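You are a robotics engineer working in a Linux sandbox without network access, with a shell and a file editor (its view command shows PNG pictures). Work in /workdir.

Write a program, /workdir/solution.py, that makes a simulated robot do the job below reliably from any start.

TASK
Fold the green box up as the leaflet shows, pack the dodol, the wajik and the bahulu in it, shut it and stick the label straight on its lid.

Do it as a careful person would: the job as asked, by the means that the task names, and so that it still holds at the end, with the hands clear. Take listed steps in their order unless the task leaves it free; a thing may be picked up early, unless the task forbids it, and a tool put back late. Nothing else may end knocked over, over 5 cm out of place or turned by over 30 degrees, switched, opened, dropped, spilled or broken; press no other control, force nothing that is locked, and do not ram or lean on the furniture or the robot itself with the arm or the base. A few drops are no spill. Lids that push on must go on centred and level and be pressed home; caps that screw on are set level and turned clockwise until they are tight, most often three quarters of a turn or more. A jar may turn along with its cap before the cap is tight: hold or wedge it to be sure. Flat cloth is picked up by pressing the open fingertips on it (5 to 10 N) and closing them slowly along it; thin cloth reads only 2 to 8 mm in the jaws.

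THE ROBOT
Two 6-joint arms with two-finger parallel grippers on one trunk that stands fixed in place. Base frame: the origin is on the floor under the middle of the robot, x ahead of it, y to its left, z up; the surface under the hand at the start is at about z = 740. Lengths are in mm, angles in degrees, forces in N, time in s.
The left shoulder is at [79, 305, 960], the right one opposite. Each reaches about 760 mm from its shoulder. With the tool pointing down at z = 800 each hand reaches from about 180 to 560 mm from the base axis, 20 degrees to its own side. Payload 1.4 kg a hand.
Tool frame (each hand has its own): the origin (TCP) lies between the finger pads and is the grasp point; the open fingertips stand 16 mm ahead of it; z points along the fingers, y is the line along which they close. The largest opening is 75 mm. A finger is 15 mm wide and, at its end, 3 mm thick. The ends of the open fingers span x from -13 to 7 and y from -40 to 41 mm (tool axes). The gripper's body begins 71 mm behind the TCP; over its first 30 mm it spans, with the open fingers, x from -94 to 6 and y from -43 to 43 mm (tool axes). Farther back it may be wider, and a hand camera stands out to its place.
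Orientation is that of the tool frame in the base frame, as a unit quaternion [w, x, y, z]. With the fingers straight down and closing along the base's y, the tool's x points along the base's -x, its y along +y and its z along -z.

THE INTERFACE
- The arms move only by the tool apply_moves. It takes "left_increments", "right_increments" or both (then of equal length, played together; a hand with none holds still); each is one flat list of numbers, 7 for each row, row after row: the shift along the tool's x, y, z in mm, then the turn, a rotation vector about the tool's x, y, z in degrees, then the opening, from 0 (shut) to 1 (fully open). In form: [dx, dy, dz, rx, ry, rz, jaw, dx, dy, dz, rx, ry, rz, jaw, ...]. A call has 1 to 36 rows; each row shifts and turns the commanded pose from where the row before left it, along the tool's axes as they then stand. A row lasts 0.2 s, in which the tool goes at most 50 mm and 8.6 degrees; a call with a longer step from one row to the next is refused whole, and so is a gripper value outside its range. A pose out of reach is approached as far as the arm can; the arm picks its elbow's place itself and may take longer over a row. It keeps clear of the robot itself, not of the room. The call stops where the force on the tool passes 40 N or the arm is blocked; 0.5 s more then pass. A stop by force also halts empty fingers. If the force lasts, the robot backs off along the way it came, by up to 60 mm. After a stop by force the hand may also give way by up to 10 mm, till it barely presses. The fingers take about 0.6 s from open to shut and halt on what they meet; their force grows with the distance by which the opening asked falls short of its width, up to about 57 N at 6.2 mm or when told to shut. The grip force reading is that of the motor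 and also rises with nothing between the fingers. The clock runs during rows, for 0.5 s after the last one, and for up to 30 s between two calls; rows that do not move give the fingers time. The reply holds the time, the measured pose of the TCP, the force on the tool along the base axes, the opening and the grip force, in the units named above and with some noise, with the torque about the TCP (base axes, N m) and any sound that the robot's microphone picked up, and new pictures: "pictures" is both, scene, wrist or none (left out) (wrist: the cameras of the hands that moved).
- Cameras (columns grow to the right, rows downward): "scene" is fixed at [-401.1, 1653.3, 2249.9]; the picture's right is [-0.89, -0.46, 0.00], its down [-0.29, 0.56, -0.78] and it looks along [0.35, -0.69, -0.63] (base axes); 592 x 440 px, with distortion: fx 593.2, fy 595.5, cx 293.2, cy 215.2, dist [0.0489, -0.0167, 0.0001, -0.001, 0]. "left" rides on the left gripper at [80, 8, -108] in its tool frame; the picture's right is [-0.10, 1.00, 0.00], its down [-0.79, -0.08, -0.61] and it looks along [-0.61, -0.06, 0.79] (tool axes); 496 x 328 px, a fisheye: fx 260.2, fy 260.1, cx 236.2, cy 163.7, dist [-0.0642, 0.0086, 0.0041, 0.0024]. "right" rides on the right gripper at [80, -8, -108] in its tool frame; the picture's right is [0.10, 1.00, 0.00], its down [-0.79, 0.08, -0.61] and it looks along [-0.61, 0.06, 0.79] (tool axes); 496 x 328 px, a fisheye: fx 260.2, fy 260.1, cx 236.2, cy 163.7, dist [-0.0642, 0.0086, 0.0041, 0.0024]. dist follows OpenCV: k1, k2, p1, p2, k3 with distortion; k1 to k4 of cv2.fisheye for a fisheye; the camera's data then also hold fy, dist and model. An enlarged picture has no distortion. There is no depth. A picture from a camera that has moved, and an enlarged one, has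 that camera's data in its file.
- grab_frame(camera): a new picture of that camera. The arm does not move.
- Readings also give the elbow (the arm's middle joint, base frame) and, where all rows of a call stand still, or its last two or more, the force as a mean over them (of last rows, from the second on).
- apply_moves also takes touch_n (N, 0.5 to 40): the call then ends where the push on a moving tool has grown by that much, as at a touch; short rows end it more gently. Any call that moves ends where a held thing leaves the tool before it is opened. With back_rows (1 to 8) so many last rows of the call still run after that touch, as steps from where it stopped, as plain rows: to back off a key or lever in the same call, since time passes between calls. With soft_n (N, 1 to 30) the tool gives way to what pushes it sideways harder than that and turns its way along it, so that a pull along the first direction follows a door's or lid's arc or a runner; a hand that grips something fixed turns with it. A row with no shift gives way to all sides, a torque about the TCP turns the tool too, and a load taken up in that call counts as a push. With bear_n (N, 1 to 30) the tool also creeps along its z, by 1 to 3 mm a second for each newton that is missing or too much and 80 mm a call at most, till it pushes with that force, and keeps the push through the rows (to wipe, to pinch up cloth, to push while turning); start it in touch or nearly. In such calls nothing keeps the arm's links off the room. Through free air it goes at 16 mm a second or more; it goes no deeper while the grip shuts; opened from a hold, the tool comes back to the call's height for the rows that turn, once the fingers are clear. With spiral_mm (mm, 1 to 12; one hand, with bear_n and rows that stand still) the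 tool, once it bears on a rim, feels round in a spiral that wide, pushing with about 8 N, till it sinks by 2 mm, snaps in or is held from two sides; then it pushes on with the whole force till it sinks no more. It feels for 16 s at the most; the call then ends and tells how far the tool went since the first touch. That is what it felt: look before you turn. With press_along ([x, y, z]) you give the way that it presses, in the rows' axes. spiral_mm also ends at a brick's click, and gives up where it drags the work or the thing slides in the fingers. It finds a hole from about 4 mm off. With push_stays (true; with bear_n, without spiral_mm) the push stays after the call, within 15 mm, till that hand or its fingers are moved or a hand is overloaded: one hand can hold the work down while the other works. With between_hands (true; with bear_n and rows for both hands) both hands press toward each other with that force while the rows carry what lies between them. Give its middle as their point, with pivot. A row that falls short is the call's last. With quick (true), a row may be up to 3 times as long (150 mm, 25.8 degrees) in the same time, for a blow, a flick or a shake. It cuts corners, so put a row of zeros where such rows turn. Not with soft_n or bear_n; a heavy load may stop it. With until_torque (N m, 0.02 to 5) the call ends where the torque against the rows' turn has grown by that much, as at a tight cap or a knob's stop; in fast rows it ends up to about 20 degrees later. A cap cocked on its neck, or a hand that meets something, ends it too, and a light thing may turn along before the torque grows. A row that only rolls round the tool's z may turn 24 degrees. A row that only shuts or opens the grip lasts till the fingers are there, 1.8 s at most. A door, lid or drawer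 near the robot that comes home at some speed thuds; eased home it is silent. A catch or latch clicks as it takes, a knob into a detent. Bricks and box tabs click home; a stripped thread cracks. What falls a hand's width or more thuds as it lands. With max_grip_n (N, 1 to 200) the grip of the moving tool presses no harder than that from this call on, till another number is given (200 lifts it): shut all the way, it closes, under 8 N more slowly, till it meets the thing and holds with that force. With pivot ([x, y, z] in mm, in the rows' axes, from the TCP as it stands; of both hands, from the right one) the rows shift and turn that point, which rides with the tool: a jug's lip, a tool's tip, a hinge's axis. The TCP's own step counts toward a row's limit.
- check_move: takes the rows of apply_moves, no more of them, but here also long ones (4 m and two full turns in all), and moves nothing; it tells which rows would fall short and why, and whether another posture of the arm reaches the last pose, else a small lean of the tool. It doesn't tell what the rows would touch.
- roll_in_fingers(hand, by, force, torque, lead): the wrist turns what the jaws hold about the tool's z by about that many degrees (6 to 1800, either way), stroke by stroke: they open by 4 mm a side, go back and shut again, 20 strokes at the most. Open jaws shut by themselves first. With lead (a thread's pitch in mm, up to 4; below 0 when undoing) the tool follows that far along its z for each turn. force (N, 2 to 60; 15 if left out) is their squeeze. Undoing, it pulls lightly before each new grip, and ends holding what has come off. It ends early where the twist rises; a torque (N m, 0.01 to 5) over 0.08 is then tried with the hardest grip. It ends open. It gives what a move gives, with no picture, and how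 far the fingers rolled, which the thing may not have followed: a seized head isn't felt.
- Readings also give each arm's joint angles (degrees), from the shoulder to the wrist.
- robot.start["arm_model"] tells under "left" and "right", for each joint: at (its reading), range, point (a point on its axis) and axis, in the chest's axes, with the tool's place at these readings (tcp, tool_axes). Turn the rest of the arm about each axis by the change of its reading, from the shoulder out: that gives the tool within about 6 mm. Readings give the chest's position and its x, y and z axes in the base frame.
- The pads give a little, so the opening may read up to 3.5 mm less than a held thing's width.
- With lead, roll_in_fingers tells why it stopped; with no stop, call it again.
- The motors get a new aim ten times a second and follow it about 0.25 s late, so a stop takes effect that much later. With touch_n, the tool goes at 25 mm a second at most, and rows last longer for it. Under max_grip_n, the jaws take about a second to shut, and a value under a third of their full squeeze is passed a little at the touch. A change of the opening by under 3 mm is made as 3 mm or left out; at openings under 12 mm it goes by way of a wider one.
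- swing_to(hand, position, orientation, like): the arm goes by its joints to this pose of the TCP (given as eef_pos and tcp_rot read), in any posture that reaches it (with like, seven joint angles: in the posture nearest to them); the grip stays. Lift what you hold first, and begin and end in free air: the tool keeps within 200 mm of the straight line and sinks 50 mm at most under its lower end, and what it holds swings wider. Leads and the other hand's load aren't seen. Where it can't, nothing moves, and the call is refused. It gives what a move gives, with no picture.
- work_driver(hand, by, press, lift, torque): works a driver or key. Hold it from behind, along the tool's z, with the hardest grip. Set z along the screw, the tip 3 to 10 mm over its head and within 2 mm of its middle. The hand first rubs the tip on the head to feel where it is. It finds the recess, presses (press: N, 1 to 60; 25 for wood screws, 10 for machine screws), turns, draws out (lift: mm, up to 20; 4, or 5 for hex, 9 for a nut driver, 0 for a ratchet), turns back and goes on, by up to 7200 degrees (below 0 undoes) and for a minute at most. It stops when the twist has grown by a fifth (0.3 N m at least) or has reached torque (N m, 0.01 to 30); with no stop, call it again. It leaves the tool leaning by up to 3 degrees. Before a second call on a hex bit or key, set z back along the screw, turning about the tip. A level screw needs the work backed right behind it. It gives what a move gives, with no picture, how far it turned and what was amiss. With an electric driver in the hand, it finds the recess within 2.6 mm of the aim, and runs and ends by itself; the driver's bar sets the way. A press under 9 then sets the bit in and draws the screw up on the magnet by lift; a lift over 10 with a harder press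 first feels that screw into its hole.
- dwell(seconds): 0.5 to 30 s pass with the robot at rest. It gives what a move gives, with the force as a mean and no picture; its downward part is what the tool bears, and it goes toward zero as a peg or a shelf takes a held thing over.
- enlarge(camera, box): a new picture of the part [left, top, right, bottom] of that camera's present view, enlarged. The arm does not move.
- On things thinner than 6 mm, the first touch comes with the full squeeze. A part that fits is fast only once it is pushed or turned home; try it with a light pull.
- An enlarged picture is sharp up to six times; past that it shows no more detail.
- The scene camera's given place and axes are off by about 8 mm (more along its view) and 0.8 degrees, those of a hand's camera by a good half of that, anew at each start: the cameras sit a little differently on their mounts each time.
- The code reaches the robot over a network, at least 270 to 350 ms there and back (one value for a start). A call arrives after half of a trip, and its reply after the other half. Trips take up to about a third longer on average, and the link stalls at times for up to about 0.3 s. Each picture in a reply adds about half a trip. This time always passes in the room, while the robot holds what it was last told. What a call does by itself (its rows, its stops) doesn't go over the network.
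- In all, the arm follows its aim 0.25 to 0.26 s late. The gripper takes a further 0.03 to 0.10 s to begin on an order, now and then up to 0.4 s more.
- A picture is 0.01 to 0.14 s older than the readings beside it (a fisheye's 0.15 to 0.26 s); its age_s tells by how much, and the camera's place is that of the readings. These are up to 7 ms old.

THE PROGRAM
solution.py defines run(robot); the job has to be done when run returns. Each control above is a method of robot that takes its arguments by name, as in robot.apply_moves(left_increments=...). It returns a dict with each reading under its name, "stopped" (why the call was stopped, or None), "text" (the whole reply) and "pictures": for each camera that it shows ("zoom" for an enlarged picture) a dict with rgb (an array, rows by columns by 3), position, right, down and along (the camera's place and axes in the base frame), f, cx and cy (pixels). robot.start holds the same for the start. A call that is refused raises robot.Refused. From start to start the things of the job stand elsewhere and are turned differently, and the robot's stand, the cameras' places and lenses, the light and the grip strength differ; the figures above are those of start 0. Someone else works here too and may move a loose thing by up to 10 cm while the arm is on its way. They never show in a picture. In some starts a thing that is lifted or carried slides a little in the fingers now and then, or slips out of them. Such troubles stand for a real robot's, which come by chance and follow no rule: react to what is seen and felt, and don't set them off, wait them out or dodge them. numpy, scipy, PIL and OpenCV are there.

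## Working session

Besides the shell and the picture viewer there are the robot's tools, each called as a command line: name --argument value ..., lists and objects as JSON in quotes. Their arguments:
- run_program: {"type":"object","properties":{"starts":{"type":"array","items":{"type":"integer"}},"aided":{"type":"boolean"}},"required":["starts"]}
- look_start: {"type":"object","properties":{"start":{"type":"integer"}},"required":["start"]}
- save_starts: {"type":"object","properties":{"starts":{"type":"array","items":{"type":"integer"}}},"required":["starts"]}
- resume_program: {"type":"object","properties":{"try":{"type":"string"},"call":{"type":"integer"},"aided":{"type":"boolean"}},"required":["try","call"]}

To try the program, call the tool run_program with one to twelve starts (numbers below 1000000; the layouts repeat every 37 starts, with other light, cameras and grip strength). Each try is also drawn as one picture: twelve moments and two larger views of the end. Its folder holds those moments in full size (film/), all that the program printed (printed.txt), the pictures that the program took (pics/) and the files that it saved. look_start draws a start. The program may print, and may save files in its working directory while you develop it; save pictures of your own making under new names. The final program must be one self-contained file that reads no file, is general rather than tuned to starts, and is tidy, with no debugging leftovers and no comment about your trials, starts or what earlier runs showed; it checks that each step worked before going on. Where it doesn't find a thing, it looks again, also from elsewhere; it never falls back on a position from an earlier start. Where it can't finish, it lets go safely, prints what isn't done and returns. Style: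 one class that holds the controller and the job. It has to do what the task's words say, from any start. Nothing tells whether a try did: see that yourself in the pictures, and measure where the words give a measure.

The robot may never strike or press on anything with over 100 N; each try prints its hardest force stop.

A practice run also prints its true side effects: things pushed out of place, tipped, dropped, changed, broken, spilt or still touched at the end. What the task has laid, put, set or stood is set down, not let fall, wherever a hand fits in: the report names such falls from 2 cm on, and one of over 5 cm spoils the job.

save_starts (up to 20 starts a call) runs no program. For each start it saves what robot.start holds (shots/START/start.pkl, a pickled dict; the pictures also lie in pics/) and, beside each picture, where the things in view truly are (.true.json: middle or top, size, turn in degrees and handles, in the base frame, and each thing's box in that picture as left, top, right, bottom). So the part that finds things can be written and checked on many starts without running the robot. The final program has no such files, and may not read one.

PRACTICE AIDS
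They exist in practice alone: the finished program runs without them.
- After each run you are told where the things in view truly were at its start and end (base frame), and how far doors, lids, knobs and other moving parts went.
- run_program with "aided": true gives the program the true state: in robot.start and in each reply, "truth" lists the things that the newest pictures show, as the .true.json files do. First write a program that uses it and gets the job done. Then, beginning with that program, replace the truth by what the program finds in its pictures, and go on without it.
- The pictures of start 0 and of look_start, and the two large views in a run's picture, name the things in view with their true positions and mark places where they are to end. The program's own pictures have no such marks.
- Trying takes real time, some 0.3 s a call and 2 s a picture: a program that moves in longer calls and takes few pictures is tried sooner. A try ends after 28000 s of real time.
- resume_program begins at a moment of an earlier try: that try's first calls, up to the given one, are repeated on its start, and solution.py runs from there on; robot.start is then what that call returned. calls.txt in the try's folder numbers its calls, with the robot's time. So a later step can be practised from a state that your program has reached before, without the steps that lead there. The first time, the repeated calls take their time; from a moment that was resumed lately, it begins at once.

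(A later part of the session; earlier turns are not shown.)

```bash
cd /workdir; cat > /tmp/e2.py <<'EOF'
from ed import edit
edit('01_const.py', ("(0, 14, -14, 28, -28, 42, -42, 55, -55), (0, 13, -13, 26, -26)", "(0, 14, -14, 24, -24, 31, -31, 42, -42, 55, -55), (0, 8, -8, 15, -15, 26, -26)"),
  ("FLAP_TIME, WALL_TIME = 12, 18", "FLAP_TIME, WALL_TIME = 14, 18"))
edit('50_pack.py',
 (("    def sweet_step(", "    def take(self"), '''    @staticmethod
    def sweet_grips():
        """The poses of a hand on a sweet, and their costs."""
        lean, offset = choices(GRIP_LEANS, GRIP_OFFSETS)
        return placed(spin(Z, 90) @ spin(Y, 180 + lean), np.c_[0 * lean, offset, 3 + 0 * lean],
                      np.c_[6.3 * np.sign(lean), 0 * lean, 0 * lean]), abs(lean) / 4 + abs(offset) / 3

    def sweet_step(self, title, name, places, costs, jaws, grips=None):
        """A hand comes down to a sweet at one of some places (box frame), changes its opening and goes up again."""
        poses, grip_costs = self.sweet_grips()
        k, grip = choices(range(len(places)), range(len(poses)) if grips is None else grips)
        goals = places[k] @ poses[grip]
        lifts = ((0, -36, 92), (0, -4, 72), (0, -2, 24)) if title == "put" else ((0, 0, 55), (0, 0, 24))
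        ways = [to(shift(lift) @ goals, step=20) for lift in lifts]
        step = self.step(f"{title} the {name}", self.put, costs[k] + grip_costs[grip], (name, *self.packed),
                         above=[dict(ways[0], jaw=jaws[0])], near=ways[1:], down=[to(goals, step=8)],
                         jaw=[to(jaw=jaws[1], rows=2)], up=[dict(way) for way in ways[::-1]])
        step.grips, step.name, step.places, step.down = grip, name, places[k], goals
        return step

    def takes(self, name, grips=None, askew=False):
        """The jobs that take a sweet off the table, the best first. Askew, the fingers turn it as they close."""
        yaw, roll = choices((0, 16, -16, 32, -32), (0, 9, -9)) if askew else np.zeros((2, 1))
        turns = pose(spin(Z, yaw) @ spin(Y, roll), np.outer(abs(roll) / 2.6, Z))
        places = inv(self.box) @ self.things[name][1] @ np.vstack([turns, pose(spin(Z, 180)) @ turns])
        step = self.sweet_step("take", name, places, np.tile(abs(yaw) / 2 + abs(roll), 2), (OPEN if askew else 68, SWEET[0]), grips)
        return sorted((job for h in HANDS for job in self.variants(step, h, self.box, 0, 60)), key=lambda job: job.cost)

'''),
 ("inv(step.goals[job.index, 2]) @", "inv(step.down[job.index]) @"),
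 (("    def put_step(", "    def shift_sweet("), '''    def put_step(self, name, places, costs, takes=None):
        """The step that sets a sweet down at one of some places: with any grip, or with those by which it can be taken."""
        grips = takes and sorted({job.step.grips[job.index] for job in takes})
        step = self.sweet_step("put", name, np.vstack([places, places @ pose(spin(Z, 180))]), np.tile(costs, 2), (SWEET[0], SWEET[0] + 9), grips)
        for h in HANDS if takes else ():
            step.gaps[h][~np.isin(step.grips, [job.step.grips[job.index] for job in takes if job.hand == h])] = -1
        return step

    def free_spots(self, grips):
        """Poses (box frame) on the free table at which the left hand can take a sweet with one of some grips, and their costs."""
        x, y, yaw = choices(np.arange(self.table_edge + 80, 540, 40), range(100, 520, 40), range(0, 360, 24))
        places = planar(x, y, yaw)
        blocks = [*self.obstacles.values(), *self.box_slabs().values(), block(self.box, np.array([200, 110, 3]))]
        room = np.min([box_distance(carry(inv(frame), places[:, :3, 3] + 30 * Z), low - 200 * Z, high) for frame, low, high in blocks], 0)
        q, spare = self.motor_angles("left", places[:, None] @ self.sweet_grips()[0][grips])
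        k = np.flatnonzero((room > 55) & (spare.max(1) > 8))
        k = k[self.room(self.body("left", q[k, spare[k].argmax(1)], OPEN)) > 8]
        costs = self.random.uniform(0, 8, len(k)) - np.minimum(room[k], 130) / 4 - np.minimum(spare[k].max(1), 20) / 2
        best = np.argsort(costs)[:24]
        return inv(self.box) @ places[k[best]], costs[best]

'''),
 ("    def shift_sweet(self, take, put):", "    def shift_sweet(self, take, put, grips):"),
 ("*self.free_spots(), [take])", "*self.free_spots(grips), [take])"),
 ("y, flip, lean = choices((4, 14, -6), (1, -1), (0, 12, -12, 24, -24))", "y, flip, lean = choices((4, -4, -12), (1, -1), (0, 14, -14, 24, -24, 32, -32))"),
 ("above=[to(shift(0, 0, 80) @ goals, jaw=OPEN)],\n                         near=[to(jaw=0, rows=3), to(shift(0, 0, 22)", "above=[to(shift(0, -24, 80) @ goals, jaw=OPEN)],\n                         near=[to(jaw=0, rows=3), to(shift(0, -4, 60) @ goals), to(shift(0, 0, 22)"),
 ("+ [to(jaw=40, rows=2), to(shift(0, 0, 80) @ goals)])", "\n                         + [to(jaw=40, rows=2), to(shift(0, -4, 60) @ goals), to(shift(0, -24, 80) @ goals)])"),
 (("        takes = self.takes(name)\n", "    # -----"), '''        slot = planar(x, 2, 0, 2 * HALF_CARD + SWEET[2] * (room < 26))[None]
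        step = self.put_step(name, slot, np.zeros(1))
        grips = np.unique(step.grips[step.gaps["left"] >= min(step.gaps["left"].max(), 1)])
        takes = self.takes(name, grips)
        step = takes and self.put_step(name, slot, np.zeros(1), takes)
        put = step and self.arrange(step, self.box)
        if takes and not put:
            return self.advance([(0, step)], move=True)
        if not put:
            takes = self.takes(name) or self.takes(name, askew=True)
            put = takes and self.arrange(self.put_step(name, *self.free_spots(grips), takes[:12]), self.box)
        if not put:
            return self.free_sweet(name)
        take = next(job for job in takes if job.hand == put.hand and job.step.grips[job.index] == put.step.grips[put.index])
        self.shift_sweet(take, put, grips)
        self.seek(name)

'''),
 ("self.arms[h].load = 30", "self.arms[h].load = 40"),
 (("    def shut_step(", "    def press_step("), '''    def bend_step(self, name, peak):
        """A hand pinches a flap of the upright lid and bends it, while it presses the box down through the lid."""
        panel, rest = self.panels[name], self.angles[name]
        leans = np.outer((1, -1), (0, 20, 38, 54) if name == "tuck" else (20, 35, 50, 65))
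        ways, grip, _ = self.pinch_ways(name, FLAPS[name][1], np.unique(leans), rest, 28, True)
        after = self.set_by(rest, peak, FLAP_TIME)

        def at(a):
            angles = {name: a, "lid": self.angles["lid"] + 3}
            frames = self.folded(angles)
            force = Y * panel.axis[0] * self.moment(name, a) * (a > after) / 105 - PINCH_PRESS * Z
            return to(frames[name] @ grip, jaw=0, angles=angles, force=force,
                      at=carry(inv(frames[name] @ grip), carry(frames["lid"], self.panels["lid"].hinge + 20 * panel.way * X)))

        loose = min(after + 12, peak)
        step = self.step(
            f"bend {name} to {peak}", self.fold, np.zeros(len(grip)), (name,), above=ways[:1], pinch=ways[1:],
            over=[at(a) for a in np.linspace(rest, peak, 2 + int((peak - rest) / 14))],
            back=[at(a) for a in np.linspace(peak, loose, 4)[1:]], leave=self.letting_go(name, grip, at(loose)["angles"]))
        step.seconds, step.after, step.disturbs = FLAP_TIME, {name: after}, ["lid"]
        return step

    def shut_step(self, tilt):
        """The front finger pushes the tuck down, both squeeze it to the lid, swing the lid over and steer the tuck in."""
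        spot, flip, lean = choices((0, 24, -24, 48, -48), (1, -1), (0, 14, -14, 28, -28))
        x, costs = X * flip[:, None], abs(lean) / 4 + abs(spot) / 8 + abs(tilt) / 3
        upright = aimed(-Z * cos(lean[:, None]) + x * sin(lean[:, None]), x)
        start, rest = self.angles["lid"], self.angles["tuck"]

        def at(lid, tuck, point, finger, jaw, force, **more):
            tip = np.c_[-6.3 * np.sign(lean), finger * np.sign(upright[:, 1, 1]) * jaw / 2, 0 * lean]
            return to(placed(turn(lid) @ upright, point + X * spot[:, None], tip), jaw=jaw, at=tip, force=force,
                      angles={"lid": lid, "tuck": tuck}, **more)

        def turn(lid):
            return spin(X, tilt + np.interp(lid, (46, 67, 70), (0, 13, 0)))

        def on_tuck(tuck, up=0):
            lid = max(start, np.interp(tuck - rest, (0, 18, 50), (0, 20, 14)))
            frames = self.folded({"lid": lid, "tuck": tuck})
            point = carry(frames["tuck"], (self.panels["tuck"].hinge + 44 * Y) * Y)
            way = unit(carry(frames["lid"], self.panels["lid"].hinge) - point)
            return at(lid, tuck, point + up * Z, -1, OPEN, way * self.moment("tuck", tuck) / 44)

        def on_lid(lid, tuck=None, clear=0, up=0, press=0.6, **more):
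            frames, across = self.folded({"lid": lid, "tuck": tuck or 90}), turn(lid) @ Y
            corner, normal = carry(frames["lid"], self.panels["tuck"].hinge * Y + HALF_CARD * Y), frames["tuck"][:3, 2]
            rear = corner - np.interp(lid, (14, 44, 70, 90), (36, 42, 42, 22)) * frames["lid"][:3, 1]
            jaw = min((rear - corner) @ normal / (across @ normal), OPEN) if tuck else OPEN
            return at(lid, tuck or 90, rear + across * clear + Z * up, 1, jaw, frames["lid"][:3, 2] * press, **more)

        first = max(start, 14)
        step = self.step(
            "shut the lid", self.shut, costs, ("lid", "tuck"), above=[on_tuck(rest, 55)], near=[on_tuck(rest, 12)],
            over=[on_tuck(tuck) for tuck in np.linspace(rest, max(rest, 138 - first), 7)],
            tuck=[on_lid(min(first, 46), tuck - max(first - 30, 0), 2, rows=3) for tuck in (126, 146, 164)],
            down=[on_lid(lid, max(178 - lid, 150), 2, rows=2) for lid in (25, 36, 46, 53, 60, 67) if lid > min(first, 46)],
            home=[on_lid(70, 110, rows=2), on_lid(72, rows=3), on_lid(82, rows=2), on_lid(90, press=3, rows=2), on_lid(90, press=14, rows=3), to(rows=2)],
            leave=[on_lid(90, press=0, rows=2), on_lid(90, None, 0, 60, 0)])
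        step.after, step.disturbs, step.mishaps = {"lid": 90}, ["tuck"], [{"lid": angle} for angle in (15, 30, 46, 60, 76)]
        return step

    def shut(self, job):
        self.begin(job)
        for phase in ("near", "over", "tuck", "down", "home", "leave"):
            self.play(job, phase, max_grip_n=200)
            if phase in ("near", "tuck"):
                self.settle(job.hand)
            if phase == "tuck" and self.angles["tuck"] < 88:
                self.wait(8)

'''),
 (("        if self.angles[\"lid\"] > 86:", "    # -----"), '''        a = self.angles
        if a["lid"] > 86:
            return True
        steps = []
        if a["lid"] < 20:
            steps = [(rank, self.bend_step(side + " wing", peak)) for side in HANDS if a[side + " wing"] < 81
                     for rank, peak in ((0, 154), (1, 146))]
            steps = steps or [(rank, self.bend_step("tuck", peak)) for rank, peak in ((0, 105), (1, 92), (2, 82)) if a["tuck"] < 43]
        if a["lid"] > 64 and not self.failures.get("press the lid home"):
            steps = [(0, self.press_step("press the lid home", [LID - 40 * Y + x * X for x in (0, 55, -55)], 15))]
            steps[0][1].after = {"lid": 90}
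        if not steps:
            steps, lay = [(0, self.shut_step(tilt)) for tilt in (0, -5)], self.lay_step(self.peels())
            for _, step in steps:
                step.needs = [lay]
            self.failures.pop("press the lid home", 0)
        self.advance(steps)

'''))
EOF
sleep 200; cat v/d1.txt; cat v/dry.txt
```

```text
2 [ 368. -205.  -57.] edge 241 | 25 steps 6 slides 727s cpu 101 |  Lli Lf Ff Ff >348,-136,-106 Lri Lt >420,-15,-145 liftlid >400,-22,-146 >404,-30,-140 Pb >458,-84,-116 Plbe Plfe Prbe Prfe Fli raiseleft rollleft Fri >456,-88,-99 raiseright rollright not done: stop
5 [461.  50. 141.] edge 162 | 23 steps 5 slides 709s cpu 95 |  Lt Lf Ff Lri >316,92,-162 Lli >322,123,-160 liftlid Pb >378,56,-127 Plbe Plfe >374,45,-96 Prbe Prfe Fli raiseleft rollleft Fri >360,83,-83 raiseright rollright not done: stop
13 [419.  20. 156.] edge 260 | 25 steps 7 slides 736s cpu 90 |  Lt Lf Ff >381,-7,-130 Lli >420,-27,-132 Lri >450,3,-147 >455,0,-151 liftlid >457,11,-157 Pb Prbe Prfe >405,-24,-125 Plbe Plfe Fli raiseleft rollleft Fri raiseright >435,-30,-118 rollright not done: stop
17 [524.  63.  72.] edge 250 | 29 steps 10 slides 823s cpu 118 |  Lt >506,76,88 Lri >445,74,90 Lf Lli Ff Ff >469,-14,-7 liftlid Pb Plbe >452,11,-61 Plfe >460,-9,-66 Prbe Prfe Fli raiseleft rollleft >426,54,-67 Fri >424,65,-83 >433,80,-76 >437,73,-83 >416,70,-78 raiseright rollright not done: stop
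5 [461.  50. 141.] edge 162 | 23 steps 5 slides 709s cpu 95 |  Lt Lf Ff Lri >316,92,-162 Lli >322,123,-160 liftlid Pb >378,56,-127 Plbe Plfe >374,45,-96 Prbe Prfe Fli raiseleft rollleft Fri >360,83,-83 raiseright rollright not done: stop
2 [ 368. -205.  -57.] edge 241 | 25 steps 6 slides 727s cpu 101 |  Lli Lf Ff Ff >348,-136,-106 Lri Lt >420,-15,-145 liftlid >400,-22,-146 >404,-30,-140 Pb >458,-84,-116 Plbe Plfe Prbe Prfe Fli raiseleft rollleft Fri >456,-88,-99 raiseright rollright not done: stop
13 [419.  20. 156.] edge 260 | 25 steps 7 slides 736s cpu 90 |  Lt Lf Ff >381,-7,-130 Lli >420,-27,-132 Lri >450,3,-147 >455,0,-151 liftlid >457,11,-157 Pb Prbe Prfe >405,-24,-125 Plbe Plfe Fli raiseleft rollleft Fri raiseright >435,-30,-118 rollright not done: stop
17 [524.  63.  72.] edge 250 | 29 steps 10 slides 823s cpu 118 |  Lt >506,76,88 Lri >445,74,90 Lf Lli Ff Ff >469,-14,-7 liftlid Pb Plbe >452,11,-61 Plfe >460,-9,-66 Prbe Prfe Fli raiseleft rollleft >426,54,-67 Fri >424,65,-83 >433,80,-76 >437,73,-83 >416,70,-78 raiseright rollright not done: stop
```

```bash
cd /workdir; wc -l src/*.py; cat /tmp/e2.py
```

```text
   157 src/00_head.py
   109 src/01_const.py
   235 src/10_arm.py
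   155 src/15_room.py
   429 src/20_vision.py
   171 src/25_things.py
   287 src/30_plan.py
   407 src/40_fold.py
   361 src/50_pack.py
    61 src/60_work.py
     4 src/99_run.py
  2376 total
from ed import edit
edit('01_const.py', ("(0, 14, -14, 28, -28, 42, -42, 55, -55), (0, 13, -13, 26, -26)", "(0, 14, -14, 24, -24, 31, -31, 42, -42, 55, -55), (0, 8, -8, 15, -15, 26, -26)"),
  ("FLAP_TIME, WALL_TIME = 12, 18", "FLAP_TIME, WALL_TIME = 14, 18"))
edit('50_pack.py',
 (("    def sweet_step(", "    def take(self"), '''    @staticmethod
    def sweet_grips():
        """The poses of a hand on a sweet, and their costs."""
        lean, offset = choices(GRIP_LEANS, GRIP_OFFSETS)
        return placed(spin(Z, 90) @ spin(Y, 180 + lean), np.c_[0 * lean, offset, 3 + 0 * lean],
                      np.c_[6.3 * np.sign(lean), 0 * lean, 0 * lean]), abs(lean) / 4 + abs(offset) / 3

    def sweet_step(self, title, name, places, costs, jaws, grips=None):
        """A hand comes down to a sweet at one of some places (box frame), changes its opening and goes up again."""
        poses, grip_costs = self.sweet_grips()
        k, grip = choices(range(len(places)), range(len(poses)) if grips is None else grips)
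        goals = places[k] @ poses[grip]
        lifts = ((0, -36, 92), (0, -4, 72), (0, -2, 24)) if title == "put" else ((0, 0, 55), (0, 0, 24))
        ways = [to(shift(lift) @ goals, step=20) for lift in lifts]
        step = self.step(f"{title} the {name}", self.put, costs[k] + grip_costs[grip], (name, *self.packed),
                         above=[dict(ways[0], jaw=jaws[0])], near=ways[1:], down=[to(goals, step=8)],
                         jaw=[to(jaw=jaws[1], rows=2)], up=[dict(way) for way in ways[::-1]])
        step.grips, step.name, step.places, step.down = grip, name, places[k], goals
        return step

    def takes(self, name, grips=None, askew=False):
        """The jobs that take a sweet off the table, the best first. Askew, the fingers turn it as they close."""
        yaw, roll = choices((0, 16, -16, 32, -32), (0, 9, -9)) if askew else np.zeros((2, 1))
        turns = pose(spin(Z, yaw) @ spin(Y, roll), np.outer(abs(roll) / 2.6, Z))
        places = inv(self.box) @ self.things[name][1] @ np.vstack([turns, pose(spin(Z, 180)) @ turns])
        step = self.sweet_step("take", name, places, np.tile(abs(yaw) / 2 + abs(roll), 2), (OPEN if askew else 68, SWEET[0]), grips)
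        return sorted((job for h in HANDS for job in self.variants(step, h, self.box, 0, 60)), key=lambda job: job.cost)

'''),
 ("inv(step.goals[job.index, 2]) @", "inv(step.down[job.index]) @"),
 (("    def put_step(", "    def shift_sweet("), '''    def put_step(self, name, places, costs, takes=None):
        """The step that sets a sweet down at one of some places: with any grip, or with those by which it can be taken."""
        grips = takes and sorted({job.step.grips[job.index] for job in takes})
        step = self.sweet_step("put", name, np.vstack([places, places @ pose(spin(Z, 180))]), np.tile(costs, 2), (SWEET[0], SWEET[0] + 9), grips)
        for h in HANDS if takes else ():
            step.gaps[h][~np.isin(step.grips, [job.step.grips[job.index] for job in takes if job.hand == h])] = -1
        return step

    def free_spots(self, grips):
        """Poses (box frame) on the free table at which the left hand can take a sweet with one of some grips, and their costs."""
        x, y, yaw = choices(np.arange(self.table_edge + 80, 540, 40), range(100, 520, 40), range(0, 360, 24))
        places = planar(x, y, yaw)
        blocks = [*self.obstacles.values(), *self.box_slabs().values(), block(self.box, np.array([200, 110, 3]))]
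        room = np.min([box_distance(carry(inv(frame), places[:, :3, 3] + 30 * Z), low - 200 * Z, high) for frame, low, high in blocks], 0)
        q, spare = self.motor_angles("left", places[:, None] @ self.sweet_grips()[0][grips])
        k = np.flatnonzero((room > 55) & (spare.max(1) > 8))
        k = k[self.room(self.body("left", q[k, spare[k].argmax(1)], OPEN)) > 8]
        costs = self.random.uniform(0, 8, len(k)) - np.minimum(room[k], 130) / 4 - np.minimum(spare[k].max(1), 20) / 2
        best = np.argsort(costs)[:24]
        return inv(self.box) @ places[k[best]], costs[best]

'''),
 ("    def shift_sweet(self, take, put):", "    def shift_sweet(self, take, put, grips):"),
 ("*self.free_spots(), [take])", "*self.free_spots(grips), [take])"),
 ("y, flip, lean = choices((4, 14, -6), (1, -1), (0, 12, -12, 24, -24))", "y, flip, lean = choices((4, -4, -12), (1, -1), (0, 14, -14, 24, -24, 32, -32))"),
 ("above=[to(shift(0, 0, 80) @ goals, jaw=OPEN)],\n                         near=[to(jaw=0, rows=3), to(shift(0, 0, 22)", "above=[to(shift(0, -24, 80) @ goals, jaw=OPEN)],\n                         near=[to(jaw=0, rows=3), to(shift(0, -4, 60) @ goals), to(shift(0, 0, 22)"),
 ("+ [to(jaw=40, rows=2), to(shift(0, 0, 80) @ goals)])", "\n                         + [to(jaw=40, rows=2), to(shift(0, -4, 60) @ goals), to(shift(0, -24, 80) @ goals)])"),
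 (("        takes = self.takes(name)\n", "    # -----"), '''        slot = planar(x, 2, 0, 2 * HALF_CARD + SWEET[2] * (room < 26))[None]
        step = self.put_step(name, slot, np.zeros(1))
        grips = np.unique(step.grips[step.gaps["left"] >= min(step.gaps["left"].max(), 1)])
        takes = self.takes(name, grips)
        step = takes and self.put_step(name, slot, np.zeros(1), takes)
        put = step and self.arrange(step, self.box)
        if takes and not put:
            return self.advance([(0, step)], move=True)
        if not put:
            takes = self.takes(name) or self.takes(name, askew=True)
            put = takes and self.arrange(self.put_step(name, *self.free_spots(grips), takes[:12]), self.box)
        if not put:
            return self.free_sweet(name)
        take = next(job for job in takes if job.hand == put.hand and job.step.grips[job.index] == put.step.grips[put.index])
        self.shift_sweet(take, put, grips)
        self.seek(name)

'''),
 ("self.arms[h].load = 30", "self.arms[h].load = 40"),
 (("    def shut_step(", "    def press_step("), '''    def bend_step(self, name, peak):
        """A hand pinches a flap of the upright lid and bends it, while it presses the box down through the lid."""
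        panel, rest = self.panels[name], self.angles[name]
        leans = np.outer((1, -1), (0, 20, 38, 54) if name == "tuck" else (20, 35, 50, 65))
        ways, grip, _ = self.pinch_ways(name, FLAPS[name][1], np.unique(leans), rest, 28, True)
        after = self.set_by(rest, peak, FLAP_TIME)

        def at(a):
            angles = {name: a, "lid": self.angles["lid"] + 3}
            frames = self.folded(angles)
            force = Y * panel.axis[0] * self.moment(name, a) * (a > after) / 105 - PINCH_PRESS * Z
            return to(frames[name] @ grip, jaw=0, angles=angles, force=force,
                      at=carry(inv(frames[name] @ grip), carry(frames["lid"], self.panels["lid"].hinge + 20 * panel.way * X)))

        loose = min(after + 12, peak)
        step = self.step(
            f"bend {name} to {peak}", self.fold, np.zeros(len(grip)), (name,), above=ways[:1], pinch=ways[1:],
            over=[at(a) for a in np.linspace(rest, peak, 2 + int((peak - rest) / 14))],
            back=[at(a) for a in np.linspace(peak, loose, 4)[1:]], leave=self.letting_go(name, grip, at(loose)["angles"]))
        step.seconds, step.after, step.disturbs = FLAP_TIME, {name: after}, ["lid"]
        return step

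    def shut_step(self, tilt):
        """The front finger pushes the tuck down, both squeeze it to the lid, swing the lid over and steer the tuck in."""
        spot, flip, lean = choices((0, 24, -24, 48, -48), (1, -1), (0, 14, -14, 28, -28))
        x, costs = X * flip[:, None], abs(lean) / 4 + abs(spot) / 8 + abs(tilt) / 3
        upright = aimed(-Z * cos(lean[:, None]) + x * sin(lean[:, None]), x)
        start, rest = self.angles["lid"], self.angles["tuck"]

        def at(lid, tuck, point, finger, jaw, force, **more):
            tip = np.c_[-6.3 * np.sign(lean), finger * np.sign(upright[:, 1, 1]) * jaw / 2, 0 * lean]
            return to(placed(turn(lid) @ upright, point + X * spot[:, None], tip), jaw=jaw, at=tip, force=force,
                      angles={"lid": lid, "tuck": tuck}, **more)

        def turn(lid):
            return spin(X, tilt + np.interp(lid, (46, 67, 70), (0, 13, 0)))

        def on_tuck(tuck, up=0):
            lid = max(start, np.interp(tuck - rest, (0, 18, 50), (0, 20, 14)))
            frames = self.folded({"lid": lid, "tuck": tuck})
            point = carry(frames["tuck"], (self.panels["tuck"].hinge + 44 * Y) * Y)
            way = unit(carry(frames["lid"], self.panels["lid"].hinge) - point)
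            return at(lid, tuck, point + up * Z, -1, OPEN, way * self.moment("tuck", tuck) / 44)

        def on_lid(lid, tuck=None, clear=0, up=0, press=0.6, **more):
            frames, across = self.folded({"lid": lid, "tuck": tuck or 90}), turn(lid) @ Y
            corner, normal = carry(frames["lid"], self.panels["tuck"].hinge * Y + HALF_CARD * Y), frames["tuck"][:3, 2]
            rear = corner - np.interp(lid, (14, 44, 70, 90), (36, 42, 42, 22)) * frames["lid"][:3, 1]
            jaw = min((rear - corner) @ normal / (across @ normal), OPEN) if tuck else OPEN
            return at(lid, tuck or 90, rear + across * clear + Z * up, 1, jaw, frames["lid"][:3, 2] * press, **more)

        first = max(start, 14)
        step = self.step(
            "shut the lid", self.shut, costs, ("lid", "tuck"), above=[on_tuck(rest, 55)], near=[on_tuck(rest, 12)],
            over=[on_tuck(tuck) for tuck in np.linspace(rest, max(rest, 138 - first), 7)],
            tuck=[on_lid(min(first, 46), tuck - max(first - 30, 0), 2, rows=3) for tuck in (126, 146, 164)],
            down=[on_lid(lid, max(178 - lid, 150), 2, rows=2) for lid in (25, 36, 46, 53, 60, 67) if lid > min(first, 46)],
            home=[on_lid(70, 110, rows=2), on_lid(72, rows=3), on_lid(82, rows=2), on_lid(90, press=3, rows=2), on_lid(90, press=14, rows=3), to(rows=2)],
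            leave=[on_lid(90, press=0, rows=2), on_lid(90, None, 0, 60, 0)])
        step.after, step.disturbs, step.mishaps = {"lid": 90}, ["tuck"], [{"lid": angle} for angle in (15, 30, 46, 60, 76)]
        return step

    def shut(self, job):
        self.begin(job)
        for phase in ("near", "over", "tuck", "down", "home", "leave"):
            self.play(job, phase, max_grip_n=200)
            if phase in ("near", "tuck"):
                self.settle(job.hand)
            if phase == "tuck" and self.angles["tuck"] < 88:
                self.wait(8)

'''),
 (("        if self.angles[\"lid\"] > 86:", "    # -----"), '''        a = self.angles
        if a["lid"] > 86:
            return True
        steps = []
        if a["lid"] < 20:
            steps = [(rank, self.bend_step(side + " wing", peak)) for side in HANDS if a[side + " wing"] < 81
                     for rank, peak in ((0, 154), (1, 146))]
            steps = steps or [(rank, self.bend_step("tuck", peak)) for rank, peak in ((0, 105), (1, 92), (2, 82)) if a["tuck"] < 43]
        if a["lid"] > 64 and not self.failures.get("press the lid home"):
            steps = [(0, self.press_step("press the lid home", [LID - 40 * Y + x * X for x in (0, 55, -55)], 15))]
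            steps[0][1].after = {"lid": 90}
        if not steps:
            steps, lay = [(0, self.shut_step(tilt)) for tilt in (0, -5)], self.lay_step(self.peels())
            for _, step in steps:
                step.needs = [lay]
            self.failures.pop("press the lid home", 0)
        self.advance(steps)

'''))
```

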